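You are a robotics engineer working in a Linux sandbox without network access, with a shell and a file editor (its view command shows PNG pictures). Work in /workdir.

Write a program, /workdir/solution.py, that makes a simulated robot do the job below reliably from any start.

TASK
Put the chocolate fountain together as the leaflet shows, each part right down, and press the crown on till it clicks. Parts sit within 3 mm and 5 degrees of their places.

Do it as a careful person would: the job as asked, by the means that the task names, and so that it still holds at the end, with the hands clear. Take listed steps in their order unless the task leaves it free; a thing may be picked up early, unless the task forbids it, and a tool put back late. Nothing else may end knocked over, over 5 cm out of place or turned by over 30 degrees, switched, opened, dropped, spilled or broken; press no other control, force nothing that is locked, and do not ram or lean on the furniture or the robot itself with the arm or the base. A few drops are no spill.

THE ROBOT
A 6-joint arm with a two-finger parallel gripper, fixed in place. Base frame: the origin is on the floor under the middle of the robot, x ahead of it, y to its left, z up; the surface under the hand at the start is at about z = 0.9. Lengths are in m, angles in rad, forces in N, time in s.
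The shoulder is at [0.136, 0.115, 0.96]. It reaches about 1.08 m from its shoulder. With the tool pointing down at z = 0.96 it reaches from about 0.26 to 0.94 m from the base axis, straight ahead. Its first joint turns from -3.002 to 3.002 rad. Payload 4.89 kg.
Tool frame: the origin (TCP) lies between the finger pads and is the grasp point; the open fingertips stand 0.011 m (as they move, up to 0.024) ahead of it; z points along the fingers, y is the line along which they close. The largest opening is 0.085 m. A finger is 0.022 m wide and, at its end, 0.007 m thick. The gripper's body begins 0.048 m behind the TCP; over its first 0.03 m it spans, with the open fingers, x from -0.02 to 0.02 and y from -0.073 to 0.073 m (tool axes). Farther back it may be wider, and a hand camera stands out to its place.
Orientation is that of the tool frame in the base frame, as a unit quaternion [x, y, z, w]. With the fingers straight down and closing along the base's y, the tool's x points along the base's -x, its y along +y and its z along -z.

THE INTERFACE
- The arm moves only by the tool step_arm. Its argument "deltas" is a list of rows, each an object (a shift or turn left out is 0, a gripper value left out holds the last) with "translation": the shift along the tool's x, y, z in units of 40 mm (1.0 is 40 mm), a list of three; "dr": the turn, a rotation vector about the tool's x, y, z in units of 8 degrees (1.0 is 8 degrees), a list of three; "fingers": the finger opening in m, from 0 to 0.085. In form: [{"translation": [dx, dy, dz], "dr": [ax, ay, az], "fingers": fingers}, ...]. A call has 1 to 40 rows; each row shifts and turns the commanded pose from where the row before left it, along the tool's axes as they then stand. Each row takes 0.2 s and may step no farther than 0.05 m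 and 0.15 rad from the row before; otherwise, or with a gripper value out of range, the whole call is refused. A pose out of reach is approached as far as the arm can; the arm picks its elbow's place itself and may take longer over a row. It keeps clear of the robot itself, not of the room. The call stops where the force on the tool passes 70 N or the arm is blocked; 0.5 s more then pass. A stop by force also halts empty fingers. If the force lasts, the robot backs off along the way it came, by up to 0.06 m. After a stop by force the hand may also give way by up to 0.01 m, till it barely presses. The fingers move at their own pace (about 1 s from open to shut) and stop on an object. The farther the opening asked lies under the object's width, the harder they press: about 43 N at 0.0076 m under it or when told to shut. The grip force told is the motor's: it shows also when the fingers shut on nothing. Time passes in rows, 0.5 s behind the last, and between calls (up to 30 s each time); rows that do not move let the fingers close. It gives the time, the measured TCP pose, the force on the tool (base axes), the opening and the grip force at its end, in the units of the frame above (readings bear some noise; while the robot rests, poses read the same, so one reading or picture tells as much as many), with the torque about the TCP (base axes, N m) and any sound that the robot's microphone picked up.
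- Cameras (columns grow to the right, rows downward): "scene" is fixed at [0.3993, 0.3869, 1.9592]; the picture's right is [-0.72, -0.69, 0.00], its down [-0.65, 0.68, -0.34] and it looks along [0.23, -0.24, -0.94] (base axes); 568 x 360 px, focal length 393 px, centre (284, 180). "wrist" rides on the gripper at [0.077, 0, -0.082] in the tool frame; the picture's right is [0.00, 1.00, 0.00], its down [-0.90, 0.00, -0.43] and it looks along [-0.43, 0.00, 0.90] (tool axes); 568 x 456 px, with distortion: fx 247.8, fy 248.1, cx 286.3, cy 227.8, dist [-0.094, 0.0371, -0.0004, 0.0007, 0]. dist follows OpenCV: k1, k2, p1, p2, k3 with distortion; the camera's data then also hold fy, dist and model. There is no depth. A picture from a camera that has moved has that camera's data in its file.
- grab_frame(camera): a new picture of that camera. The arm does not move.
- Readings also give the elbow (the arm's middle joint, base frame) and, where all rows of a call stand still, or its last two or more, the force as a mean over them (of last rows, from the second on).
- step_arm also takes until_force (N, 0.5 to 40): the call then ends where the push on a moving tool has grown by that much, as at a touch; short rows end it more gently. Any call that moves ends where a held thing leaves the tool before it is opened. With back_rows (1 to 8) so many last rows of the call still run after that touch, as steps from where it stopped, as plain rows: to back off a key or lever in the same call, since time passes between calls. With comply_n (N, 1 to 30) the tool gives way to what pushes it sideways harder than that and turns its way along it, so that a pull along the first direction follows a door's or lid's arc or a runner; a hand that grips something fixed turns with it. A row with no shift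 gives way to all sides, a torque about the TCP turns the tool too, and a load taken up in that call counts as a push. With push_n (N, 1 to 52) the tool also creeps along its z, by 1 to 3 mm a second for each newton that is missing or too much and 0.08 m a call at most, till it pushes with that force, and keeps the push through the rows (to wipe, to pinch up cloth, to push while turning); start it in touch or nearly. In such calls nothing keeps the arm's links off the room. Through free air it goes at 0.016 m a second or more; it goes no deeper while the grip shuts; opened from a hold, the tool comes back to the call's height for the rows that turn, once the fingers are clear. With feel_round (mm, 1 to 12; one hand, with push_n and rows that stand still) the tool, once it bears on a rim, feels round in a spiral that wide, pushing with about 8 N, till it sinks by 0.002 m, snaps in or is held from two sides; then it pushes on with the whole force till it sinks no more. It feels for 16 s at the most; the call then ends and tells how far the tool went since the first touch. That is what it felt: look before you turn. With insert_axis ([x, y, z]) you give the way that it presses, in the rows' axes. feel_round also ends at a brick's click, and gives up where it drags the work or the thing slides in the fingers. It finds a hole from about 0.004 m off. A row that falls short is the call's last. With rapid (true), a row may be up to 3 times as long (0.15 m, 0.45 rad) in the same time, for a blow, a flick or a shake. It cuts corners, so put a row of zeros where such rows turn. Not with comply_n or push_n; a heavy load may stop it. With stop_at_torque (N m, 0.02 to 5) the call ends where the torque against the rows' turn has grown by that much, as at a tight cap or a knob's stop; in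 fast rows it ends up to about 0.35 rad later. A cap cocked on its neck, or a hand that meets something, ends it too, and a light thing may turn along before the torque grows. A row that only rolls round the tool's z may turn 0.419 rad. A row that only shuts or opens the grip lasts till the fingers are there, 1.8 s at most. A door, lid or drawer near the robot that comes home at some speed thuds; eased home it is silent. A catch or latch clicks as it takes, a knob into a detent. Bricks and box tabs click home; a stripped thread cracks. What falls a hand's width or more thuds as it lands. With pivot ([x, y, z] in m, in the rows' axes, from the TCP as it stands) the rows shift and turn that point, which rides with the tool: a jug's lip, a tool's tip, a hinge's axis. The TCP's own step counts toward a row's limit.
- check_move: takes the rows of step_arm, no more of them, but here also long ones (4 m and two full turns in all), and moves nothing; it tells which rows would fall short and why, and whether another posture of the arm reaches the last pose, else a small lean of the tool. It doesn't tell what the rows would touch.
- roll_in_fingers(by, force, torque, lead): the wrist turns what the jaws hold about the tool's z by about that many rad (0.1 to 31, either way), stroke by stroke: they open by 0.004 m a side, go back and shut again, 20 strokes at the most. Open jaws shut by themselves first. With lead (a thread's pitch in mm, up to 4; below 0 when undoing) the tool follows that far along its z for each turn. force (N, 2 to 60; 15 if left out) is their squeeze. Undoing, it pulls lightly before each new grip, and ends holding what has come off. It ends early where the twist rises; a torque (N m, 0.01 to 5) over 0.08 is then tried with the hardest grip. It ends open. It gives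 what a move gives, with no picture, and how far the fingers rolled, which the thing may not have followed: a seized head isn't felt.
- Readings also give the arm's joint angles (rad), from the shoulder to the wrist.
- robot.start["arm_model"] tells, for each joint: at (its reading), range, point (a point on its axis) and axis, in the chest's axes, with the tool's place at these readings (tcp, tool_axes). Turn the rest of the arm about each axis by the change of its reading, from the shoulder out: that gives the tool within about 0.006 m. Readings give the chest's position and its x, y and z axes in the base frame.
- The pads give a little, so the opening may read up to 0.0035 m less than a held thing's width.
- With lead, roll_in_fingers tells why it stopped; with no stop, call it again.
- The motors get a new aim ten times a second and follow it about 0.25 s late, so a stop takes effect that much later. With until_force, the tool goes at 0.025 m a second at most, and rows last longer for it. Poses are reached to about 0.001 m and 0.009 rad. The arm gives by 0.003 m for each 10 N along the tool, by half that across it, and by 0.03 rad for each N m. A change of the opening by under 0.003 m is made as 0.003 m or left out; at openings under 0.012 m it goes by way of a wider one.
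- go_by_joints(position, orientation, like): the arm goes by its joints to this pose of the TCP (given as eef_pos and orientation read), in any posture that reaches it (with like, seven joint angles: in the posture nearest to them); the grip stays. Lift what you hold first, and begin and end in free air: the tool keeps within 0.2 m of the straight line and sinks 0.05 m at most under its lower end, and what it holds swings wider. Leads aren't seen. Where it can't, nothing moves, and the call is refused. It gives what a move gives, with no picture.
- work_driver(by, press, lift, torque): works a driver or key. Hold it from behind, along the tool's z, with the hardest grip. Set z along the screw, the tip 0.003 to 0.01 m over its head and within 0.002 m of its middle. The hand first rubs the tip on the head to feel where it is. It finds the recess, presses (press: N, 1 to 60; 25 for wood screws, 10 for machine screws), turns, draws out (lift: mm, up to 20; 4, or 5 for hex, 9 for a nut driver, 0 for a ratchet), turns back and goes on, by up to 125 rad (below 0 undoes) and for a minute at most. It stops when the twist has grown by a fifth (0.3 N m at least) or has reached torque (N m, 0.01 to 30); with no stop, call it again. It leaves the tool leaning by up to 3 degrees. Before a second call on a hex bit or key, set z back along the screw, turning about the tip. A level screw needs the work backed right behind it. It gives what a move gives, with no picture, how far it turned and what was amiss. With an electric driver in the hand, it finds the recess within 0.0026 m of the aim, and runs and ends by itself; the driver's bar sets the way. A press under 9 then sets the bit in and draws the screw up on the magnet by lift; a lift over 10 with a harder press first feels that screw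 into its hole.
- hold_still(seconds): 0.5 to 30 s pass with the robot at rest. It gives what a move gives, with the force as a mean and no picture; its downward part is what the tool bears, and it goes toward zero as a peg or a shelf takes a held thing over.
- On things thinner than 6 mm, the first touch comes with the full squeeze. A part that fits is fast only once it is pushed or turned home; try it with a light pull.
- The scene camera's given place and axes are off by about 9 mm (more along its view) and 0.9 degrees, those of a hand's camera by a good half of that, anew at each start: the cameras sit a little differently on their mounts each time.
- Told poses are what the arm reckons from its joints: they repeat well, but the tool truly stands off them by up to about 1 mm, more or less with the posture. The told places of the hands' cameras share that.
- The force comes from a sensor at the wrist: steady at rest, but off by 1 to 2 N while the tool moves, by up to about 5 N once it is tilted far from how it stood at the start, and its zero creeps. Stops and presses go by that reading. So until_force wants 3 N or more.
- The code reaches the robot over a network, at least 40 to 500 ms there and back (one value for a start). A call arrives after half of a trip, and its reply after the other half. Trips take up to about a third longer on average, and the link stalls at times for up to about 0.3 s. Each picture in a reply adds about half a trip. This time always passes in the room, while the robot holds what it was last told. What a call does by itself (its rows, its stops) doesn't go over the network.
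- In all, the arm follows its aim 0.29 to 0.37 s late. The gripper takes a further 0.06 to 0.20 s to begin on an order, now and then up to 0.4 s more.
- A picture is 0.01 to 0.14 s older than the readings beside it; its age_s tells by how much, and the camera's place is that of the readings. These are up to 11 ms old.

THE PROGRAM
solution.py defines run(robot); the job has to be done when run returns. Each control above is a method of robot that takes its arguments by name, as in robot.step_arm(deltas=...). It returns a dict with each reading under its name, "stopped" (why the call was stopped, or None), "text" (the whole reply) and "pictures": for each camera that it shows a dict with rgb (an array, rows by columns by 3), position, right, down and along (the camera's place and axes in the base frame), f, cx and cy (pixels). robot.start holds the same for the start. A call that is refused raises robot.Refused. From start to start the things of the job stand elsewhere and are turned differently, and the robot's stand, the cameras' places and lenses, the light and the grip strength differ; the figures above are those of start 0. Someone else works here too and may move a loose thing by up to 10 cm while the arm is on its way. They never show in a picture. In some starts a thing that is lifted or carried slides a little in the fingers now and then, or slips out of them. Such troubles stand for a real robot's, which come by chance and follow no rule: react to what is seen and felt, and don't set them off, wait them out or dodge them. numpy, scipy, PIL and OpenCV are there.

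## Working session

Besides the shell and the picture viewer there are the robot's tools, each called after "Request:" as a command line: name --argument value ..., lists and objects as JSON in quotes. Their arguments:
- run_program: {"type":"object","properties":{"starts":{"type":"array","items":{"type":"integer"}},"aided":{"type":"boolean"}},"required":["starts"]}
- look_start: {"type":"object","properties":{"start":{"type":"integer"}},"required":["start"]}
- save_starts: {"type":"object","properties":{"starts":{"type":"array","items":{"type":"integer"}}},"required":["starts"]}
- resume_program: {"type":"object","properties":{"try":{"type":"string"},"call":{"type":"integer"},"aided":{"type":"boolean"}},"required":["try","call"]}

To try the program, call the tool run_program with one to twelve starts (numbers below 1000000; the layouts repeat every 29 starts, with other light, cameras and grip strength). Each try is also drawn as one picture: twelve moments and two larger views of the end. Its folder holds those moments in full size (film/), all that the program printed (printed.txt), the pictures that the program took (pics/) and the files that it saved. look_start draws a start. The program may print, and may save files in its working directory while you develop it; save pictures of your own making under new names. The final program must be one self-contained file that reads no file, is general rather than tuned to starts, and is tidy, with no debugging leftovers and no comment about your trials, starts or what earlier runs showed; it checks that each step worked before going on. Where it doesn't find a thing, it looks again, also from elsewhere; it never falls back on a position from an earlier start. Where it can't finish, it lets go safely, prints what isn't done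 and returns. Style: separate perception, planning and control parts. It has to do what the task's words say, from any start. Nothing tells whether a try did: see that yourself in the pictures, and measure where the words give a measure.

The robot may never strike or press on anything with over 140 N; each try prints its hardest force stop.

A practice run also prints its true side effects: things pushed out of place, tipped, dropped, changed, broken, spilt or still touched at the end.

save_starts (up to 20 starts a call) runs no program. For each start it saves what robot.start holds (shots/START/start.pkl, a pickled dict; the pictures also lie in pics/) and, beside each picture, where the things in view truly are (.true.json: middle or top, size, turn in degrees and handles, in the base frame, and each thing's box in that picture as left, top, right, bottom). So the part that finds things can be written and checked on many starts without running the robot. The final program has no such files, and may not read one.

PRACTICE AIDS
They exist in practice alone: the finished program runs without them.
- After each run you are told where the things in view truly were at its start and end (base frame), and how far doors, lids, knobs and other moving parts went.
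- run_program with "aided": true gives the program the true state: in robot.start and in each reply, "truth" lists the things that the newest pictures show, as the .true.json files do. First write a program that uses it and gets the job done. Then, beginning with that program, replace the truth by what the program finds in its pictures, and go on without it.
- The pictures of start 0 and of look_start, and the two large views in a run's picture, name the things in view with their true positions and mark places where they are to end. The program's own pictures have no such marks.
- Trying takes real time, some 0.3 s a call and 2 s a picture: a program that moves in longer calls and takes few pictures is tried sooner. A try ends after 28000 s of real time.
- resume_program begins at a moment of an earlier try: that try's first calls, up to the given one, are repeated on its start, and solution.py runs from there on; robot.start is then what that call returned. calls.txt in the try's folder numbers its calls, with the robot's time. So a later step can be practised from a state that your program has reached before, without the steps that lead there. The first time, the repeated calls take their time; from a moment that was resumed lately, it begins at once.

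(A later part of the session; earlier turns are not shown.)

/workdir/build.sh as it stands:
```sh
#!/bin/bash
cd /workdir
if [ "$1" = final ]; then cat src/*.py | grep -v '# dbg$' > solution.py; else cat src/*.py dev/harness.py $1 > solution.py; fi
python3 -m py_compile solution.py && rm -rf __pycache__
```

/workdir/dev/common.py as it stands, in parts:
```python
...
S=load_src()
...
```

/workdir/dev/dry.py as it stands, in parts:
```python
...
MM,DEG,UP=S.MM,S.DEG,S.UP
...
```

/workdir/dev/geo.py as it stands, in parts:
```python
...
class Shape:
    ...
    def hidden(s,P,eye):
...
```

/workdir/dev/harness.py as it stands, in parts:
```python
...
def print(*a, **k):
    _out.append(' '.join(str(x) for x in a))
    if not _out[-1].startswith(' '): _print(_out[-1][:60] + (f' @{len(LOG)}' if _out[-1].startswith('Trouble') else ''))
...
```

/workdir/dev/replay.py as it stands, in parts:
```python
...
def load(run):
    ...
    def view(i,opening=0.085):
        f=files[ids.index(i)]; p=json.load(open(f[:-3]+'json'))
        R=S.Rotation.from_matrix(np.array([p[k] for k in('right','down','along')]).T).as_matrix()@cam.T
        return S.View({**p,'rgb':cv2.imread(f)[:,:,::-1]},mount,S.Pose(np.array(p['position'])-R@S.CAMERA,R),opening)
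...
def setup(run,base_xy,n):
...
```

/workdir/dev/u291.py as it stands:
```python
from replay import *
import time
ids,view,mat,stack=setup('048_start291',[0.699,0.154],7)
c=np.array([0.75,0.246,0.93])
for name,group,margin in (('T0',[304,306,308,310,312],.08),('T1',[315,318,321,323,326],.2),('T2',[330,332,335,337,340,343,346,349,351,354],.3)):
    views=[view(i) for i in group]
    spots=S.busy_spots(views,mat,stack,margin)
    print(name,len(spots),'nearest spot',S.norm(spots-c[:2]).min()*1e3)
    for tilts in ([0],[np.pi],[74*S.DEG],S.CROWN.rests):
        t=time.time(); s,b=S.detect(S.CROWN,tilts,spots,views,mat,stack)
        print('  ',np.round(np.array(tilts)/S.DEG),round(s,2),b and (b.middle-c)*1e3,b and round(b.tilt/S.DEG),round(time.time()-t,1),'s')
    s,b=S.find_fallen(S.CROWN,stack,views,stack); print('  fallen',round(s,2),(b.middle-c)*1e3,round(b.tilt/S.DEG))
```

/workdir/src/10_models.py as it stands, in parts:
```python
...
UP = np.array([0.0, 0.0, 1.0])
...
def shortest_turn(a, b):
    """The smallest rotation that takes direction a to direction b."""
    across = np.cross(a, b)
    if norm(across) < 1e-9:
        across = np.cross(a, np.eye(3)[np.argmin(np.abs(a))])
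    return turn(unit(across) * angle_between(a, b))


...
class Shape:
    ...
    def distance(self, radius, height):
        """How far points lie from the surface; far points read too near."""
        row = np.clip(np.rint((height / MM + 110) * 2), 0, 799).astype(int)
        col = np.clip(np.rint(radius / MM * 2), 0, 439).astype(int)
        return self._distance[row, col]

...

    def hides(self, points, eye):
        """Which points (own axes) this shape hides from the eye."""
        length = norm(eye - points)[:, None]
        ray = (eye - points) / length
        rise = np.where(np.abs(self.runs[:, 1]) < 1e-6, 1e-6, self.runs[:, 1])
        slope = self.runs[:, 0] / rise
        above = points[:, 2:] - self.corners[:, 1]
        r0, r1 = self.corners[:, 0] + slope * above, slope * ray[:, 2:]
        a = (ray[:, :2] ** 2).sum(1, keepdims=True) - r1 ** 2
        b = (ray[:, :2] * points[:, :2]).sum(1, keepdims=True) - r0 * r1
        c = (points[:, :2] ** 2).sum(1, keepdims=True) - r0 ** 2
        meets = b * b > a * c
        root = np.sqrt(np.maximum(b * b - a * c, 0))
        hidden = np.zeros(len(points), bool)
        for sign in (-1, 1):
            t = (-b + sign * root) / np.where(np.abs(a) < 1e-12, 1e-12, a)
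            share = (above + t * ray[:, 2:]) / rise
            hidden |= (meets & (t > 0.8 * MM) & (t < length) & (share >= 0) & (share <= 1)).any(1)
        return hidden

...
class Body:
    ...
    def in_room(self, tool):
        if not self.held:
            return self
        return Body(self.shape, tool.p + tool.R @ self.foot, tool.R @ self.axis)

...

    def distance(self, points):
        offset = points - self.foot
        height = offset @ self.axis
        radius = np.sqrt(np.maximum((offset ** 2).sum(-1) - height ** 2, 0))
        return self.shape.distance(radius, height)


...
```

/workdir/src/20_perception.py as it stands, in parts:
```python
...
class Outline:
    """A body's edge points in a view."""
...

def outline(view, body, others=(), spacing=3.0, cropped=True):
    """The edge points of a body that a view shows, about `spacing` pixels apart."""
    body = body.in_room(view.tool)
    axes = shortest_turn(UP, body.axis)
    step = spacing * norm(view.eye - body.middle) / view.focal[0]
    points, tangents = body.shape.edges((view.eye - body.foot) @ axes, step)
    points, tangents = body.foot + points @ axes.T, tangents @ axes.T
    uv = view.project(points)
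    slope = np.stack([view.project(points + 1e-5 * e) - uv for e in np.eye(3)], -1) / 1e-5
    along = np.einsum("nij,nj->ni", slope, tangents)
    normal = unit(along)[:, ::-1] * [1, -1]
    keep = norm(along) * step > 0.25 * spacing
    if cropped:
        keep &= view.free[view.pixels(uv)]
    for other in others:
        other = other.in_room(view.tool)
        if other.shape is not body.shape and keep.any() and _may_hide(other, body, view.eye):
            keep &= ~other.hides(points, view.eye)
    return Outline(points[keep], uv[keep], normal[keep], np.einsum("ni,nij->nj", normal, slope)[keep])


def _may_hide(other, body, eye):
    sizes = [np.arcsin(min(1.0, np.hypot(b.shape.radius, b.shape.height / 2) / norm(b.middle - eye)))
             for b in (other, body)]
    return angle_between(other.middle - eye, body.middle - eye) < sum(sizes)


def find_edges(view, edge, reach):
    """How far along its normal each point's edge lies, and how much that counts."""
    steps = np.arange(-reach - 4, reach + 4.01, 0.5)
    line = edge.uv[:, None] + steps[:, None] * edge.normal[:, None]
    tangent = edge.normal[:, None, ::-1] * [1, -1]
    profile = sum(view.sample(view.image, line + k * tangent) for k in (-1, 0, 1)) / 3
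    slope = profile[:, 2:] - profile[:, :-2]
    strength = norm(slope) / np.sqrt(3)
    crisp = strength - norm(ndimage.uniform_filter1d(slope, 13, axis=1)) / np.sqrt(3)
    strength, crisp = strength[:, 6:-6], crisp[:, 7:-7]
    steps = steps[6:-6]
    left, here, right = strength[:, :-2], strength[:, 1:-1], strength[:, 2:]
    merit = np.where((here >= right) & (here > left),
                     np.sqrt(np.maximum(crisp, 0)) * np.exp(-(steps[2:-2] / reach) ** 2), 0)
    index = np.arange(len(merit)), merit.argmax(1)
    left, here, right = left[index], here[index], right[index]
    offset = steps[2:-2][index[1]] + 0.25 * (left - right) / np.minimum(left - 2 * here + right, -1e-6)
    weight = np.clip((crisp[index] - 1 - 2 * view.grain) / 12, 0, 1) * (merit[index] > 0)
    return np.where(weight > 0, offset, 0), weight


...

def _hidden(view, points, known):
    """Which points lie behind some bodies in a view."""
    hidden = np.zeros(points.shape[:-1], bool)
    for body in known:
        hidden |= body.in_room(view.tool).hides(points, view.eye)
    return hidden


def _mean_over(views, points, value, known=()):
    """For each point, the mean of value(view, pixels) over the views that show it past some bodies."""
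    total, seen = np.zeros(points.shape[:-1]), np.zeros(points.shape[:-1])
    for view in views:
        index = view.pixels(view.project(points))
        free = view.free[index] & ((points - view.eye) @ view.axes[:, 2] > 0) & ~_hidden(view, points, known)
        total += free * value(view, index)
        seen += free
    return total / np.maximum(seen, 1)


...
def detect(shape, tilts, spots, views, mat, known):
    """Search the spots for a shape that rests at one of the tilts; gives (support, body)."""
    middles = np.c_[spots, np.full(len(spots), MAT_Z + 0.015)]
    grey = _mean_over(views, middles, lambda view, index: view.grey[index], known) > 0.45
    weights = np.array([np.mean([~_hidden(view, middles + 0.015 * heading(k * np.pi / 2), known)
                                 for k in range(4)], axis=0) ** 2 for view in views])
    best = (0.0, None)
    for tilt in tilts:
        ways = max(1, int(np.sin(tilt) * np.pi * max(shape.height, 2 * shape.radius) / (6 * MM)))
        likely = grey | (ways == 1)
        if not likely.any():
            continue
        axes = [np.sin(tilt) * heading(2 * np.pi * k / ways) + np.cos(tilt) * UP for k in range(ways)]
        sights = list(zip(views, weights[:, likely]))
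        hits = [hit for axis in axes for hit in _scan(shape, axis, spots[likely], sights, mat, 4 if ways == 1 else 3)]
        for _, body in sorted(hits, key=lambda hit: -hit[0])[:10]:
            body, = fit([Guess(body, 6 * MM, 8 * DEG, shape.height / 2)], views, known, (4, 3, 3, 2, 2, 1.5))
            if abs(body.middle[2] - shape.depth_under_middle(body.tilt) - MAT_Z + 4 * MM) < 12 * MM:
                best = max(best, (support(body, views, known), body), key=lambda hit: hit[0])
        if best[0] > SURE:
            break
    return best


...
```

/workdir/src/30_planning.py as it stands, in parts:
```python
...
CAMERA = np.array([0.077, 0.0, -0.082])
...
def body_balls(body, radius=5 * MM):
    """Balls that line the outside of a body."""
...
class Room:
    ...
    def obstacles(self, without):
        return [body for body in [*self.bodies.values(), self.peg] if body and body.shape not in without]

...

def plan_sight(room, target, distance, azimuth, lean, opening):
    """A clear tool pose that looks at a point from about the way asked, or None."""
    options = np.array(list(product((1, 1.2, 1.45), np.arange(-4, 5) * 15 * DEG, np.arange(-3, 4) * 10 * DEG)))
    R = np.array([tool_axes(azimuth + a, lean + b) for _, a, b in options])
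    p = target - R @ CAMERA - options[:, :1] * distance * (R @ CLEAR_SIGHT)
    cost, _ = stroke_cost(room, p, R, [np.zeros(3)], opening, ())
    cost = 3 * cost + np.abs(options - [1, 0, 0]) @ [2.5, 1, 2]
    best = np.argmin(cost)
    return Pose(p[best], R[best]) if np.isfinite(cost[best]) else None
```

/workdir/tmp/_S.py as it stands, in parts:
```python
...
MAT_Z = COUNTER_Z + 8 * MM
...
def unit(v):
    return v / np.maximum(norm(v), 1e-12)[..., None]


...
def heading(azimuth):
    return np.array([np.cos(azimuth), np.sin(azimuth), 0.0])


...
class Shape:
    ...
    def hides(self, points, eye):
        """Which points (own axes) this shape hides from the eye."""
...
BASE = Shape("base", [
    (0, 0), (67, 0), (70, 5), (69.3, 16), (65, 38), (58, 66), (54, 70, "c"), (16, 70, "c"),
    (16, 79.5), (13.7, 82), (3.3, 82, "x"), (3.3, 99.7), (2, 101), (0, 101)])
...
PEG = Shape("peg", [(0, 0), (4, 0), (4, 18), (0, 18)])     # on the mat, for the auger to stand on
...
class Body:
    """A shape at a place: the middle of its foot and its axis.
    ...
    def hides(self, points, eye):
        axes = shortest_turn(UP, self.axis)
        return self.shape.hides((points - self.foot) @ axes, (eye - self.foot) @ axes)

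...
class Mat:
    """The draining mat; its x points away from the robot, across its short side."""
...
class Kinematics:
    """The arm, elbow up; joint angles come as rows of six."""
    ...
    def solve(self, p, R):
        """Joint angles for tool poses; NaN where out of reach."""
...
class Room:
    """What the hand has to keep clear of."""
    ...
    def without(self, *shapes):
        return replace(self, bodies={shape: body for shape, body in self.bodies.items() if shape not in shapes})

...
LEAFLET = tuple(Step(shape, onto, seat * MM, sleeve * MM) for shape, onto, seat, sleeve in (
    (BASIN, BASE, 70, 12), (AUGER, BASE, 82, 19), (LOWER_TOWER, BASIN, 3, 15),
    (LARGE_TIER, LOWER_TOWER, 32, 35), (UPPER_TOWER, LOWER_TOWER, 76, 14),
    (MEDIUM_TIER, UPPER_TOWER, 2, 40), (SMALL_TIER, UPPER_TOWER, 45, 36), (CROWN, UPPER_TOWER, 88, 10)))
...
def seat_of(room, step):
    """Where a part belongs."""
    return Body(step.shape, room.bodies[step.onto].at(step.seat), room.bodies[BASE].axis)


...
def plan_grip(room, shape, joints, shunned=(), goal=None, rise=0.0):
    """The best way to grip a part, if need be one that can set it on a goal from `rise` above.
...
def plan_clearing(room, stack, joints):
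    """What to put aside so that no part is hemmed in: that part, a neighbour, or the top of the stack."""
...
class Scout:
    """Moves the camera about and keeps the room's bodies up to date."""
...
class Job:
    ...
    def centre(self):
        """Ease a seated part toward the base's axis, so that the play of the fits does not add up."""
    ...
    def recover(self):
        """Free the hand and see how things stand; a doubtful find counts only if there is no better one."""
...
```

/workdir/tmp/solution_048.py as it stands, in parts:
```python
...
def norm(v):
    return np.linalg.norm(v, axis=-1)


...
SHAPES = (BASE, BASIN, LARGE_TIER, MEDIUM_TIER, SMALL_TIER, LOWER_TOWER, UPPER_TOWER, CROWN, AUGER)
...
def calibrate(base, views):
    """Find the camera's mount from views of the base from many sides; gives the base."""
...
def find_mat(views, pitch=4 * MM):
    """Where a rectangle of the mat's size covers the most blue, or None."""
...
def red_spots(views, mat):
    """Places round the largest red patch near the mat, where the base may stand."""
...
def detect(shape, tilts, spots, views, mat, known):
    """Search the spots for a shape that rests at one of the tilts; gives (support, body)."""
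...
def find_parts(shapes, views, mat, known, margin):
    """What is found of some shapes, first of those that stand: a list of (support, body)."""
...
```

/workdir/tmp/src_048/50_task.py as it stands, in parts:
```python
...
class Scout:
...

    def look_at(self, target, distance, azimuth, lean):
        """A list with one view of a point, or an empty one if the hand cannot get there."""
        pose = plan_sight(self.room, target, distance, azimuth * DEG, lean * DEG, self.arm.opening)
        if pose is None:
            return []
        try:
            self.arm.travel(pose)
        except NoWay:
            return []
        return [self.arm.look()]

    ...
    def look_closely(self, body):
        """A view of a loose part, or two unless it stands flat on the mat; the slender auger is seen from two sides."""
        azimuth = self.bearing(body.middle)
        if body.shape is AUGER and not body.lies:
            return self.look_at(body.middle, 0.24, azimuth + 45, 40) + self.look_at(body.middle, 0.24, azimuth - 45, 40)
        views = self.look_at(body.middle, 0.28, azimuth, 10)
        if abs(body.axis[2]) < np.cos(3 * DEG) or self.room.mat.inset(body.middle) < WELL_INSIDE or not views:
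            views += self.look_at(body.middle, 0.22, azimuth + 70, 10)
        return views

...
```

View /workdir/tmp/m.png

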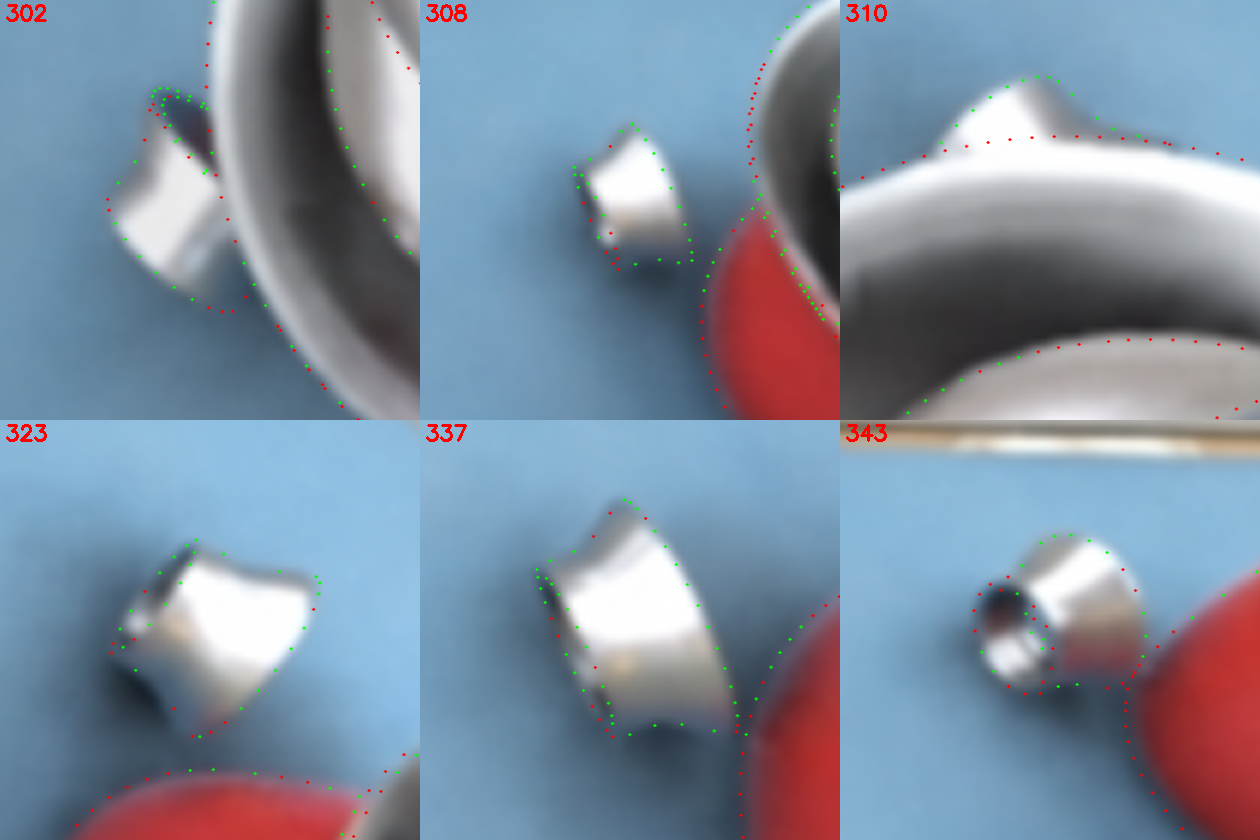

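```bash
cd /workdir && python3 - <<'E'
p='src/20_perception.py'
s=open(p).read()
old=s[s.index("def _hidden(view"):s.index("def _mean_over(")]
s=s.replace(old,'''def hidden(points, eye, bodies):
    """Which points lie behind some bodies for an eye."""
    return np.any([np.zeros(points.shape[:-1]), *(body.hides(points, eye) for body in bodies)], axis=0)


''')
s=s.replace("& ~_hidden(view, points, known)","& ~hidden(points, view.eye, known)")
s=s.replace("~_hidden(view, middles + 0.015 * heading(k * np.pi / 2), known)","~hidden(middles + 0.015 * heading(k * np.pi / 2), view.eye, known)")
open(p,'w').write(s)
p='src/30_planning.py'
s=open(p).read()
s=s.replace('''def plan_sight(room, target, distance, azimuth, lean, opening):
    """A clear tool pose that looks at a point from about the way asked, or None."""''','''def plan_sight(room, target, distance, azimuth, lean, opening, part=None):
    """A clear tool pose that looks at a point from about the way asked, with little in front of a part; or None."""''')
s=s.replace('''    cost = 3 * cost + np.abs(options - [1, 0, 0]) @ [2.5, 1, 2]
''','''    cost = 3 * cost + np.abs(options - [1, 0, 0]) @ [2.5, 1, 2]
    if part is not None:
        eyes, others = p + R @ CAMERA, room.obstacles([part.shape, PEG])
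        cost += 5 * np.mean([hidden(eyes, ball[:3], others) for ball in body_balls(part)[::5]], axis=0)
''')
open(p,'w').write(s)
p='src/50_task.py'
s=open(p).read()
s=s.replace('''    def look_at(self, target, distance, azimuth, lean):''','''    def look_at(self, target, distance, azimuth, lean, part=None):''')
s=s.replace('''lean * DEG, self.arm.opening)
        if pose is None''','''lean * DEG, self.arm.opening, part)
        if pose is None''')
s=s.replace("views = self.look_at(body.middle, 0.28, azimuth, 10)","views = self.look_at(body.middle, 0.28, azimuth, 10, body)")
s=s.replace("views += self.look_at(body.middle, 0.22, azimuth + 70, 10)","views += self.look_at(body.middle, 0.22, azimuth + 70, 10, body)")
open(p,'w').write(s)
E
grep -n "others(" src/50_task.py | head -40; ls shots | tr '\n' ' '; sed -n 1,200p dev/dry.py | head -150
```

```text
20:    def others(self, *shapes):
30:        self.room.unsure = len(self.others()) < len(SHAPES)
90:        self.remember(body for _, body in find_parts(SHAPES[1:], views, room.mat, self.others(), 0.08))
91:        self.remember(fit([resting(body, room.mat) for body in self.others()], views, calibrate=True))
106:                finds = find_parts(missing, views, room.mat, self.others(), margin)
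126:                if shape not in self.stack and is_gone(body, views, self.others())]
134:        before, others = self.room.bodies.pop(shape), self.others()
168:        score, bodies = find_stack(stack, views, self.others(*self.stack), 8 * MM, 0.8 * MM)
178:        hits = [find_stack([room.bodies[shape] for shape in group], views, self.others(*group), 0.12, 3 * MM)
193:        self.remember(fit(guesses, views, self.others(*shapes), (3, 2, 1.5, 1.5)))
210:        base, = fit([Guess(self.room.bodies[BASE], pivot=BASE.height / 2)], views, self.others(BASE))
211:        self.remember(fit([resting(base, self.room.mat)], views, self.others(BASE)))
218:        seat, others = seat_of(self.room, step), self.others(step.shape)
311:        arm, others = self.arm, self.scout.others(self.grip.shape)
0 1 10 11 12 13 14 15 16 17 18 19 2 20 21 22 23 24 25 26 27 28 29 3 30 31 32 33 34 35 36 37 38 39 4 5 6 7 8 9 """Task logic and planning against an ideal world with moved and dropped parts."""
import sys,time,traceback,builtins
from t12 import *
from dataclasses import replace
MM,DEG,UP=S.MM,S.DEG,S.UP
W=None
class Refused(Exception): pass
class World:
    Refused=Refused
    def __init__(s,seed,pm,ps,layout=None):
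        s.rng=np.random.default_rng(seed); s.pm,s.ps=pm,ps
        s.start,room=true_room(seed%29 if layout is None else layout); s.mat=room.mat; s.K=room.kinematics
        s.truth=dict(room.bodies); s.log=[]; s.stack=[S.BASE]; s.moved=set(); s.hits=[]
        if S.BASE not in s.truth: s.truth[S.BASE]=s.rest(S.BASE,s.mat.point(0,0)[:2],0)
        s.truth[S.BASE]=s.rest(S.BASE,s.truth[S.BASE].middle[:2],0)
        for sh in S.SHAPES:
            if sh not in s.truth: s.scatter(sh,s.mat.point(-.2,s.rng.uniform(-.2,.3))[:2],.1,sh.rests[1] if 'tower' in sh.name else 0)
        s.pose=S.Pose(np.array(s.start['eef_pos']),Rotation.from_quat(s.start['orientation']).as_matrix())
        s.opening=.085; s.held=None; s.calls=0; s.pressed=False
    def rest(s,sh,xy,tilt,az=None):
        inset=s.mat.inset(np.append(xy,0)); floor=np.interp(inset,[-sh.corners[1,0]-.005,0],[S.COUNTER_Z,S.MAT_Z])
        az=s.rng.uniform(0,6.28) if az is None else az
        if sh is S.BASE and -.05<inset<.02:
            loc=s.mat.local(np.append(xy,0)); k=np.argmin(s.mat.half-abs(loc)); o=s.mat.axes[:,k]*np.sign(loc[k])
            tilt,az,floor=5*DEG,np.arctan2(o[1],o[0]),S.COUNTER_Z
        ax=np.sin(tilt)*S.heading(az)+np.cos(tilt)*UP
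        return S.Body(sh,np.append(xy,floor+sh.depth_under_middle(tilt))-ax*sh.height/2,ax)
    def scatter(s,sh,xy,far,tilt):
        for k in range(400):
            p=xy+s.rng.uniform(.3,1)*(far+k*5e-4)*S.heading(s.rng.uniform(0,6.28))[:2]
            x,y=s.mat.local(np.append(p,0))
            b=s.rest(sh,p,tilt); pts=S.body_balls(b); loc=s.mat.local(pts[:,:3])
            if x<-.36 or loc[:,0].max()>.165 or abs(y)>.45: continue
            if all((o.distance(pts[:,:3])-pts[:,3]).min()>.004 and o.distance(b.middle)>0 and (o.lies or S.norm(o.middle[:2]-p)>o.shape.radius) for q,o in s.truth.items() if q is not sh): break
        s.truth[sh]=b; return b
    def reply(s,stopped=None,text=''):
        s.calls+=1
        if s.calls>2500: raise RuntimeError('endless')
        return dict(eef_pos=s.pose.p,orientation=Rotation.from_matrix(s.pose.R).as_quat(),contact_force=[0,0,0],opening=s.opening,text=text,stopped=stopped)
    def hold_still(s,seconds): return s.reply()
    def seat(s,sh):
        if len(s.stack)<9 and S.LEAFLET[len(s.stack)-1].shape is sh:
            st=S.LEAFLET[len(s.stack)-1]; return S.Body(sh,s.truth[st.onto].at(st.seat),s.truth[S.BASE].axis)
    def touches(s,pose):
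        if s.held is None:
            if S.CROWN in s.stack and abs(s.opening-S.PRESS_OPENING)<1e-6:
                return (pose.p+pose.R[:,2]*S.fingertip(s.opening))[2]-.011*abs(pose.R[2,0])<s.truth[S.CROWN].top[2]
            return False
        b=s.held.in_room(pose); seat=s.seat(b.shape)
        if seat and S.norm(S.across(b.foot-seat.foot,seat.axis))<.005: return (b.foot-seat.foot)@seat.axis<0
        return b.middle[2]-b.shape.depth_under_middle(b.tilt)<(S.MAT_Z if s.mat.inset(b.middle)>0 else S.COUNTER_Z)-1e-4
    def step_arm(s,deltas,until_force=None):
        if 'fingers' in deltas[0]: return s.fingers(deltas[0]['fingers'])
        poses=[]; why=None
        slip=s.rng.integers(len(deltas)) if s.held and s.held.shape is not S.BASE and len(deltas)>8 and not until_force and s.rng.random()<s.ps else -1
        for i,r in enumerate(deltas):
            t,w=np.array(r['translation'])*.04,np.array(r['dr'])*8*DEG
            if S.norm(t)>.05 or S.norm(w)>.15 or not np.isfinite(t).all(): raise Refused('row too long')
            a=s.pose
            for k in (np.linspace(0,1,41)[1:] if until_force else [1]):
                s.pose=S.Pose(a.p+a.R@t*k,a.R@S.turn(w*k))
                if until_force and (a.R@t)[2]<0 and s.touches(s.pose): why='as much as was asked'; break
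            poses.append(s.pose)
            if why or i==slip: break
        s.check(poses)
        if slip>=0:
            sh=s.held.shape; s.held=None; s.opening=0
            b=s.scatter(sh,s.pose.p[:2],.1,s.rng.choice([t for t in sh.rests if not 5*DEG<t<45*DEG])); why='the held thing left the tool'
            s.log.append(f'slip {sh.name} {b.middle*1e3} {b.tilt/DEG:.0f}')
        text=''
        if not until_force and s.held is None and s.touches(s.pose) and not s.pressed: s.pressed=True; text='heard: snap'
        return s.reply(why,text)
    def check(s,poses):
        p,R=np.array([q.p for q in poses]),np.array([q.R for q in poses]); J=s.K.solve(p,R)
        if s.K.slack(J).min()<-.15: s.hits.append(f'reach@{s.calls}'); return
        g=s.job.grip.shape if s.job.grip else None
        room=S.Room(s.K,s.mat,s.truth,False); pads,rest=S.hand_balls(s.opening)
        gaps=dict(hand=room.gap(S.carried(rest,p,R),rest[:,3]).min(),pads=room.gap(S.carried(pads,p,R),pads[:,3],(g,)).min(),arm=room.arm_gap(J).min())
        if s.held:
            b=S.body_balls(s.held); gaps['held']=room.gap(S.carried(b,p,R),b[:,3],s.stack if S.norm((s.held.in_room(poses[-1]).middle-s.truth[S.BASE].middle)[:2])<.03 or S.norm((s.held.in_room(poses[0]).middle-s.truth[S.BASE].middle)[:2])<.03 else (),fixed=False).min() if g is not S.BASE else 1
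        s.hits+=[f'{k}{v*1e3:.0f}({g and g.name})@{s.calls}' for k,v in gaps.items() if v<-.002]
    def fingers(s,o):
        g=s.job.grip
        if o==0:
            b=s.truth.pop(g.shape); s.held=g.squared(b.in_hand(s.pose)); s.opening=g.width-1.5*MM
            if g.shape is not S.BASE and g.shape in s.stack: s.stack.remove(g.shape)
            return s.reply()
        s.opening=o
        if s.held:
            b=s.held.in_room(s.pose); sh=b.shape; s.held=None; seat=s.seat(sh)
            if seat and S.norm(b.foot-seat.foot)<.006: s.truth[sh]=seat; s.stack.append(sh)
            else:
                rim=isinstance(g,S.RimGrip); steady=np.arctan2(sh.corners[1,0],sh.height/2)
                tilt=0 if b.tilt<(75*DEG if rim else steady) else np.pi if b.tilt>135*DEG and np.pi in sh.rests else min(sh.rests[1:] or [0],key=lambda t:abs(t-b.tilt))
                s.truth[sh]=s.rest(sh,b.middle[:2],tilt,np.arctan2(b.axis[1],b.axis[0])); s.log.append(f'park {sh.name} {b.middle*1e3} {b.tilt/DEG:.0f}>{tilt/DEG:.0f}')
        return s.reply()
    def look(s):
        g=s.job.grip
        if g and s.held is None and g.shape in s.truth and abs(s.opening-g.open_width)<1e-6 and g.shape not in s.moved and g.shape is not S.AUGER and g.shape not in s.stack[1:]:
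            s.moved.add(g.shape); b=s.truth[g.shape]
            if s.rng.random()<(.7 if g.shape is S.BASE else s.pm):
                b=s.scatter(g.shape,b.middle[:2],.1,b.tilt if b.tilt>45*DEG else 0); s.log.append(f'moved {g.shape.name} {b.middle*1e3}')
        return 'view'
def true(b):
    return W.held if b.held else W.truth.get(b.shape)
def close(b):
    t=true(b); return t is not None and S.norm(t.middle-b.middle)<.012 and t.axis@b.axis>.9
S.Arm.look=lambda self:W.look(); S.Arm.look_from_above=lambda self:'view'
S.debug=lambda *a:None; S.truth_error=lambda b:''
_fm=S.find_mat
S.find_mat=lambda v:W.mat if not v or v[0]=='view' else _fm(v); S.red_spots=lambda *a:None
S.detect=lambda sh,*a:(.9,W.truth[sh]); S.calibrate=lambda b,v:b
S.support=lambda b,v,o=():.8 if v and close(b) else .1
S.fit=lambda gs,*a,**k:[true(g.body) if close(g.body) else g.body for g in gs]
S.is_gone=lambda b,v,o:bool(v) and not close(b) and S.norm(b.middle[:2]-W.pose.p[:2])<.3
S.find_near=lambda b,*a:(.8,true(b)) if close(b) else (.1,b)
S.find_askew=lambda b,*a:(.1,b); S.find_fallen=lambda sh,st,*a:(.1,st[0])
S.find_parts=lambda shs,v,*a:[(.9,W.truth[sh]) for sh in shs if sh in W.truth and v]
S.find_stack=lambda st,*a:(.8,[W.truth[b.shape] for b in st])
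S.find_in_hand=lambda h,*a:(.8,W.held)
def out(*a,**k):
    t=' '.join(map(str,a))
    if not t.startswith(' ') and not t.startswith('gone'): W.log.append(t)
    W.full.append(t)
S.print=out
_init=S.Job.__init__
def init(self,robot): _init(self,robot); W.job=self
S.Job.__init__=init
def one(seed,pm=.25,ps=.15,layout=None):
    global W
    W=World(seed,pm,ps,layout); W.full=[]
    try: S.run(W)
    except Exception: W.log.append(traceback.format_exc())
    return W
if __name__=='__main__':
    np.set_printoptions(precision=0)
    lay=[int(x) for x in sys.argv[3].split(',')] if len(sys.argv)>3 else None
    for seed in range(int(sys.argv[1]),int(sys.argv[2])):
        t=time.time(); w=one(seed,layout=lay[seed%len(lay)] if lay else None)
        odd=[l for l in w.log if l.startswith(('Trouble','Giving','Trace')) and 'has been moved' not in l and 'left the tool' not in l]
        print(seed,'OK ' if w.pressed else 'FAIL',w.calls,f'{time.time()-t:.0f}s','slips',sum(l.startswith('slip') for l in w.log),[l[9:] for l in w.full if l.startswith('  strays')][:4] or '',sorted(set(odd)),w.hits[:4],flush=True)
        if not w.pressed: print('    '+'\n    '.join(w.log[-14:]),flush=True)
```

Request:
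save_starts --starts '[291]'

```text
shots/291: start.pkl, pics/000_scene.true.json, pics/000_wrist.true.json
```

```bash
cd /workdir/dev && sed -n 1,30p t12.py && cat > u291c.py <<'E'
from replay import *
import time
ids,view,mat,stack=setup('048_start291',[0.699,0.154],7)
start=pickle.load(open('/workdir/shots/291/start.pkl','rb'))
K=S.Kinematics(start)
ax=S.unit(np.array([0.23,-0.92,0.33])); c=np.array([0.749,0.2455,0.93])
crown=S.Body(S.CROWN,c-ax*.011,ax)
room=S.Room(K,mat,{b.shape:b for b in [*stack,crown]},False)
J=K.solve(np.array(start['eef_pos']),S.Rotation.from_quat(start['orientation']).as_matrix())
t=time.time(); pl=S.plan_grip(room,S.CROWN,J); print(pl and (pl[0],pl[2].p,pl[2].R[:,2]),time.time()-t)
sh=S.plan_clearing(room,[b.shape for b in stack],J); print('clear',sh and sh.name)
for n in range(8,0,-1):
    r=room.without(*[b.shape for b in stack[n:]]); pl=S.plan_grip(r,S.CROWN,J); print(n,pl and (pl[0].inverted,pl[2].R[:,2]))
for az,d in ((12,.28),(82,.22)):
  for part in (None,crown):
    t=time.time(); p=S.plan_sight(room,c,d,az*S.DEG,10*S.DEG,.085,part); e=p.p+p.R@S.CAMERA
    print(e,np.mean([S.hidden(e[None],b[:3],stack) for b in S.body_balls(crown)]),round(time.time()-t,2))
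E
python3 u291c.py
```

```text
from logs import *
import time
def true_room(s):
    st=pickle.load(open(f'/workdir/shots/{s}/start.pkl','rb'))
    t=json.load(open(sorted(glob.glob(f'/workdir/shots/{s}/pics/*scene.true.json'))[0]))
    t=t if isinstance(t,list) else t.get('things',t)
    room=S.Room(S.Kinematics(st)); room.unsure=False
    room.mat=S.find_mat([S.View(st['pictures']['scene'],S.Mount())])
    for o in t:
        if o['name'] in NAMES and o['tilt']<45:
            sh=NAMES[o['name']]; room.bodies[sh]=S.Body(sh,np.array(o['centre'])-S.UP*sh.height/2,S.UP)
    return st,room
if __name__=='__main__':
  for s in range(29):
    st,room=true_room(s)
    j=room.kinematics.solve(np.array(st['eef_pos']),Rotation.from_quat(st['orientation']).as_matrix())
    out=[]
    for step in S.LEAFLET:
        goal=S.Body(step.shape,room.bodies[step.onto].at(step.seat),S.UP)
        if step.shape in room.bodies:
            g=S.grip_for(room.bodies[step.shape])
            plan=S.plan_grip(room,g,j,[],lambda h,j:0)
            if plan is None: out.append('  NONE   ')
            else:
                held,pose=plan
                c,_=S.stroke_cost(room,pose.p[None],pose.R[None],np.linspace(0,1,4)[:,None]*S.hover_over(g,room.bodies[step.shape]),g.open_width,(g.shape,))
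                out.append(f'{c[0]:4.1f}/{np.arctan2(-held.axis[0], -held.axis[2])/S.DEG:4.0f}')
        else: out.append('    -    ')
        room.bodies[step.shape]=goal
    print(f'{s:2d}',' '.join(out))
(Grip(shape=<S.Shape object at 0x7fc5e5bbef50>, width=0.0386, low=0.0125, lean=-1.1344640137963142, inverted=True), array([0.74, 0.27, 0.94]), array([ 0.3 , -0.64, -0.71])) 0.41770124435424805
clear None
8 (True, array([ 0.3 , -0.64, -0.71]))
7 (True, array([ 0.13, -0.62, -0.77]))
6 (True, array([ 0.13, -0.62, -0.77]))
5 (True, array([ 0.13, -0.62, -0.77]))
4 (True, array([ 0.13, -0.62, -0.77]))
3 (True, array([ 0.13, -0.62, -0.77]))
2 (True, array([ 0.13, -0.62, -0.77]))
1 (False, array([-0.4 ,  0.12, -0.91]))
[0.66 0.23 1.19] 0.35714285714285715 0.03
[0.7  0.25 1.21] 0.0 0.04
[0.76 0.17 1.14] 0.6428571428571429 0.03
[0.75 0.25 1.15] 0.0 0.04
```

```bash
cd /workdir/dev && nproc && cat > u_survey.py <<'E'
from replay import *
import time
from multiprocessing import Pool
O=types.ModuleType('O');sys.modules['O']=O
exec(compile(open('/workdir/tmp/solution_048.py').read(),'old','exec'),O.__dict__)
def one(run):
    cv2.setNumThreads(1)
    ids,view,mount=load(run)
    views=[view(i) for i in ids[1:9]]
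    mat=S.find_mat(views[:3])
    _,base=S.detect(S.BASE,[0],S.red_spots(views[:3],mat),views[:3],mat,[])
    base=S.calibrate(base,views)
    t=time.time(); new={b.shape.name:(s,b) for s,b in S.find_parts(S.SHAPES[1:],views,mat,[base],.08)}; tn=time.time()-t
    t=time.time(); old={b.shape.name:(s,b) for s,b in O.find_parts(O.SHAPES[1:],views,mat,[O.Body(O.BASE,base.foot,base.axis)],.08)}; to=time.time()-t
    d=[f'{n}: {old[n][0] if n in old else 0:.2f}->{new[n][0] if n in new else 0:.2f} '+(f'{S.norm(old[n][1].middle-new[n][1].middle)*1e3:.0f}mm' if n in old and n in new else '') for n in {*old,*new} if n not in old or n not in new or S.norm(old[n][1].middle-new[n][1].middle)>.0015]
    return f'{run} n {len(old)}/{len(new)} {to:.0f}s/{tn:.0f}s min {min(s for s,b in new.values()):.2f} {d}'
if __name__=='__main__':
    runs=[os.path.basename(r) for p in sys.argv[1:] for r in sorted(glob.glob(f'/workdir/runs/{p}_start*'))]
    with Pool(4) as p:
        for l in p.imap(one,runs): print(l,flush=True)
E
OMP_NUM_THREADS=1 OPENBLAS_NUM_THREADS=1 python3 u_survey.py 048 042 040; cd .. && ./build.sh
```

```text
2
048_start290 n 8/8 89s/109s min 0.50 []
048_start291 n 8/8 29s/57s min 0.58 []
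048_start292 n 8/8 21s/45s min 0.70 []
048_start293 n 8/8 18s/41s min 0.66 []
048_start294 n 8/8 18s/35s min 0.65 []
048_start295 n 8/8 60s/88s min 0.50 []
048_start296 n 8/8 19s/39s min 0.69 []
048_start297 n 8/8 16s/37s min 0.57 []
048_start298 n 8/8 44s/94s min 0.55 []
048_start299 n 8/8 36s/94s min 0.56 []
048_start300 n 8/8 20s/38s min 0.57 []
048_start301 n 8/8 14s/37s min 0.68 []multiprocessing.pool.RemoteTraceback: 
"""
Traceback (most recent call last):
  File "/workdir/dev/u_survey.py", line 8, in one
    ids,view,mount=load(run)
                   ~~~~^^^^^
  File "/workdir/dev/replay.py", line 10, in load
    j0=json.load(open(files[0][:-3]+'json'))
                      ~~~~~^^^
IndexError: list index out of range
"""

The above exception was the direct cause of the following exception:

Traceback (most recent call last):
  File "/workdir/dev/u_survey.py", line 20, in <module>
    for l in p.imap(one,runs): print(l,flush=True)
             ~~~~~~^^^^^^^^^^
IndexError: list index out of range
```

```bash
cd /workdir && python3 - <<'E'
p='src/10_models.py'
s=open(p).read()
old=s[s.index("    def hides(self, points, eye):\n        axes = shortest_turn(UP, self.axis)"):s.index("    def distance(self, points):\n        offset")]
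s=s.replace(old,'''    def hides(self, points, eye):
        """Which points this body hides from the eye."""
        size = np.hypot(self.shape.radius, self.shape.height / 2)
        behind = norm(np.cross(unit(points - eye), self.middle - eye)) < size
        if behind.any():
            axes = shortest_turn(UP, self.axis)
            behind[behind] = self.shape.hides((points[behind] - self.foot) @ axes, (eye - self.foot) @ axes)
        return behind

''')
open(p,'w').write(s)
p='src/20_perception.py'
s=open(p).read()
old=s[s.index("    for other in others:\n        other = other.in_room(view.tool)"):s.index("    return Outline(points[keep]")]
s=s.replace(old,'''    keep &= ~hidden(points, view.eye, [other.in_room(view.tool) for other in others if other.shape is not body.shape])
''')
old=s[s.index("def _may_hide("):s.index("def find_edges(")]
s=s.replace(old,'')
h=s[s.index("def hidden(points"):s.index("def _mean_over(")]
s=s.replace(h,'')
s=s.replace("def outline(view, body",h+"def outline(view, body")
open(p,'w').write(s)
E
cd dev; sed -i 's/Pool(4)/Pool(2)/' u_survey.py; OMP_NUM_THREADS=1 OPENBLAS_NUM_THREADS=1 python3 u_survey.py 048; python3 u291.py | head -5; cd ..; ./build.sh; df -h /workdir | tail -1
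```

```text
048_start290 n 8/8 43s/43s min 0.50 []
048_start291 n 8/8 15s/17s min 0.58 []
048_start292 n 8/8 10s/12s min 0.70 []
048_start293 n 8/8 9s/11s min 0.66 []
048_start294 n 8/8 9s/11s min 0.65 []
048_start295 n 8/8 31s/34s min 0.50 []
048_start296 n 8/8 9s/11s min 0.69 []
048_start297 n 8/8 8s/10s min 0.57 []
048_start298 n 8/8 36s/37s min 0.55 []
048_start299 n 8/8 39s/39s min 0.56 []
048_start300 n 8/8 8s/10s min 0.57 []
048_start301 n 8/8 7s/9s min 0.68 []
T0 9602 nearest spot 1.9999999999990026
   [0.] 0.23 [ -4.89 -11.06  -9.01] 2 0.8 s
   [180.] 0.25 [  9.85  -5.05 -13.73] 176 0.7 s
   [74.] 0.44 [-9.44 -3.03  0.15] 70 5.6 s
   [  0.  20. 180.  74.] 0.44 [-9.44 -3.03  0.15] 70 9.1 s
/dev/vda        252G  3.3G   78G   5% /
```

Request:
run_program --starts '[291]' --aided true

```text
start 291: the program ran to its end; ended at 538 s after 278 calls; force stops 0; side effects: none; picture: runs/050_start291/film.png
truly, at the start (base frame, m): fountain base middle [0.699, 0.154, 0.958], turned -78.0 degrees; fountain basin middle [0.734, 0.476, 0.925], turned -178.0 degrees; auger middle [0.785, 0.02, 0.984], turned -90.0 degrees; lower tower middle [0.585, 0.0, 0.953], turned 148.0 degrees; upper tower middle [0.836, 0.256, 0.957], turned -156.0 degrees; large tier middle [0.785, -0.115, 0.925], turned -90.0 degrees; medium tier middle [0.632, -0.13, 0.924], turned -132.0 degrees; small tier middle [0.546, 0.257, 0.921], turned -79.0 degrees; fountain crown middle [0.549, 0.537, 0.917], turned -79.0 degrees
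truly, at the end (base frame, m): fountain base middle [0.699, 0.154, 0.958], turned -78.0 degrees; fountain basin middle [0.699, 0.153, 0.995], turned 167.0 degrees; upper tower middle [0.698, 0.153, 1.106], turned -161.0 degrees; large tier middle [0.698, 0.153, 1.031], turned -76.0 degrees; medium tier middle [0.699, 0.153, 1.076], turned -161.0 degrees; small tier middle [0.698, 0.153, 1.117], turned -131.0 degrees; fountain crown middle [0.698, 0.153, 1.156], turned -136.0 degrees
truly, parts that move: salad spinner lid turns from 0 (shut) to 100 (open) degrees: -0 at the start, -0 to -0 on the way, -0 at the end; spinner basket turns from 0 (shut) to 360 (open) degrees: 0 at the start, 0 to 0 on the way, 0 at the end; salad spinner crank turns from 0 (shut) to 360 (open) degrees: 0 at the start, 0 to 0 on the way, 0 at the end
Trouble: stopped in row 5: the held thing left the tool; the @79
The fountain is put together and its crown has clicked.
```

```bash
cd /workdir && cat dev/x_drop.py && cat dev/r208.py | head -30 && sed -n 248,300p runs/048_start291/calls.txt | head -5; cd dev; python3 - <<'E'
from replay import *
ids,view,mat,stack=setup('048_start291',[0.699,0.154],7)
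print(repr(view(ids[1]).mount.error.tolist()), mat.centre.tolist(), mat.azimuth, stack[0].foot.tolist())
print([i for i in ids if 250<i<305])
E
awk '$4=="hold_still"' ../runs/048_start291/calls.txt | head
```

```text
# practice only: let go of some parts in mid-air over the mat, so that the recovery can be tried
_DROPS = {AUGER: 1, LOWER_TOWER: 1, UPPER_TOWER: 1, CROWN: 1}
_take_aim = Job.take_aim
def _dropping(self, step):
    if _DROPS.get(step.shape):
        _DROPS[step.shape] -= 1
        arm, room = self.arm, self.room
        goal = seat_of(room, step); rise = sighting_height(room, step, goal, self.scout.stack)
        _, pose = plan_placing(room, self.grip, arm.held, goal, rise, arm.joints)
        route = plan_route(room, arm.aim, pose.shifted(rise * goal.axis), arm.opening, arm.held)
        joints = np.concatenate([np.linspace(a, b, 200) for a, b in zip(route, route[1:])])
        p, R, _ = room.kinematics.place(joints)
        s = np.r_[0, np.cumsum(norm(np.diff(p, axis=0)))]
        i = np.searchsorted(s, min(0.13, 0.5 * s[-1]))
        arm.travel(Pose(p[i], R[i])); arm.fingers(0.085)
        arm.held = None; room.unsure = True
        raise Trouble('TEST DROP ' + step.shape.name)
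    return _take_aim(self, step)
Job.take_aim = _dropping
import sys,json,pickle,glob,cv2,numpy as np
sys.path.insert(0,'/workdir'); sys.dont_write_bytecode=True
import solution as S
np.set_printoptions(precision=3,suppress=True,linewidth=200)
start=pickle.load(open('/workdir/shots/5/start.pkl','rb'))
K=S.Kinematics(start)
def tool(f):
    c=json.load(open(f)); A=np.array([c[k] for k in('right','down','along')]).T
    R=S.Rotation.from_matrix(A@np.array([[0,1,0],[-.9,0,-.43],[-.43,0,.9]])).as_matrix()
    return S.Pose(np.array(c['position'])-R@S.CAMERA,R)
def view(f):
    c=json.load(open(f)); c['rgb']=cv2.imread(f[:-4]+'png')[:,:,::-1]; return S.View(c,S.Mount(),tool(f),.085)
P='/workdir/runs/028_start208/pics/%03d_wrist.json'
mat=S.find_mat([view(P%i) for i in(39,41,44)]); print(mat, K.shoulder)
mk=lambda s,m:S.Body(s,np.array(m)-s.height/2*S.UP,S.UP)
bodies={b.shape:b for b in[mk(S.BASIN,(.81,.54,.925)),mk(S.AUGER,(.835,.12,.984)),mk(S.LOWER_TOWER,(.898,.225,.953)),mk(S.UPPER_TOWER,(.813,.307,.957)),mk(S.LARGE_TIER,(.827,.006,.925)),mk(S.MEDIUM_TIER,(.593,-.039,.923)),mk(S.SMALL_TIER,(.624,.114,.922)),mk(S.CROWN,(.663,.643,.919))]}
base=mk(S.BASE,(.532,.306,.95))
for unsure in(False,True):
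    room=S.Room(K,mat,dict(bodies),unsure)
    a=tool(P%50); b=S.plan_sight(room,base.middle,.27,0,40*S.DEG,.085)
    ja,jb=K.solve(a.p,a.R),K.solve(b.p,b.R); print(unsure,a.p,b.p,ja,jb)
    J=np.linspace(ja,jb,12); p,R,_=K.place(J); balls=S.moving_balls(.085,None)
    print(' hand',room.gap(S.carried(balls,p,R),balls[:,3]),'\n arm',room.arm_gap(J))
    try: S.plan_route(room,a,b,.085); print('ok')
    except S.Trouble as e: print(e)
248 479.8 s step_arm
249 479.9 s grab_frame
250 481.5 s step_arm
251 483.6 s step_arm
252 485.7 s step_arm
[-0.0037335038644234955, -0.0016980069508196875, -0.012146505530121986, -0.0034655057483884786, 0.0010290042061543608, 0.0022671208009470206] [0.7140000000000004, 0.17000000000000093] 0.0 [0.6985088174593477, 0.15350073653861565, 0.9072070821744661]
[251, 255, 260, 262, 265, 269, 271, 277, 279, 282, 285, 288, 293, 300, 302, 304]
139 267.3 s hold_still
256 492.9 s hold_still
419 857.9 s hold_still
568 1207.8 s hold_still
722 1564.4 s hold_still
```

```bash
cd /workdir && python3 - <<'E'
import pickle,numpy as np
st=pickle.load(open('shots/291/start.pkl','rb'))
import json
am=json.loads(json.dumps(st['arm_model'],default=lambda o:np.array(o).tolist())); cp=np.array(st['chest position']).tolist()
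open('dev/x_291.py','w').write(f'''# practice only: what the program knew just after the crown slipped out
_K = Kinematics({{"arm_model": {am}, "chest position": np.array({cp})}})
Kinematics = lambda start: _K
def _locate(self):
    room = self.room
    self.arm.mount.error = np.array([-0.0037335, -0.001698, -0.0121465, -0.0034655, 0.001029, 0.002267])
    room.mat = Mat(np.array([0.714, 0.17]), 0.0)
    room.bodies[BASE] = Body(BASE, np.array([0.6985, 0.1535, MAT_Z]), UP)
    room.peg = Body(PEG, np.array([0.785, 0.02, MAT_Z]), UP)
    for step in LEAFLET[:7]:
        room.bodies[step.shape] = seat_of(room, step); self.stack.append(step.shape)
    _JOB[0].recover()
Scout.locate_mat = _locate
_JOB = []
_init = Job.__init__
def _job(self, robot): _init(self, robot); _JOB.append(self)
Job.__init__ = _job
''')
E
./build.sh dev/x_291.py
```

```text
(no output)
```

Request:
resume_program --try "048_start291" --call 258 --aided true

```text
start 291: the program ran to its end; ended at 830 s after 150 calls; force stops 0; side effects: none; picture: runs/051_start291/film.png
truly, at the start (base frame, m): fountain base middle [0.699, 0.154, 0.958], turned -78.0 degrees; fountain basin middle [0.734, 0.476, 0.925], turned -178.0 degrees; auger middle [0.785, 0.02, 0.984], turned -90.0 degrees; lower tower middle [0.585, 0.0, 0.953], turned 148.0 degrees; upper tower middle [0.836, 0.256, 0.957], turned -156.0 degrees; large tier middle [0.785, -0.115, 0.925], turned -90.0 degrees; medium tier middle [0.632, -0.13, 0.924], turned -132.0 degrees; small tier middle [0.546, 0.257, 0.921], turned -79.0 degrees; fountain crown middle [0.549, 0.537, 0.917], turned -79.0 degrees
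truly, at the end (base frame, m): fountain base middle [0.699, 0.154, 0.958], turned -78.0 degrees; fountain basin middle [0.699, 0.153, 0.995], turned 167.0 degrees; upper tower middle [0.699, 0.153, 1.106], turned -148.0 degrees; large tier middle [0.7, 0.154, 1.031], turned -75.0 degrees; medium tier middle [0.7, 0.153, 1.076], turned -161.0 degrees; small tier middle [0.699, 0.153, 1.117], turned -125.0 degrees; fountain crown middle [0.699, 0.153, 1.156], turned -144.0 degrees; blue draining board middle [0.715, 0.17, 0.912], turned -90.0 degrees; fountain leaflet middle [0.99, 0.25, 1.033], turned -90.0 degrees
truly, parts that move: salad spinner lid turns from 0 (shut) to 100 (open) degrees: -0 at the start, -0 to -0 on the way, -0 at the end; spinner basket turns from 0 (shut) to 360 (open) degrees: 0 at the start, 0 to 0 on the way, 0 at the end; salad spinner crank turns from 0 (shut) to 360 (open) degrees: 0 at the start, 0 to 0 on the way, 0 at the end; citrus press ram slides from 0 (shut) to 45 (open) mm: 0 at the start, 0 to 0 on the way, 0 at the end
gone: crown
The fountain is put together and its crown has clicked.
```

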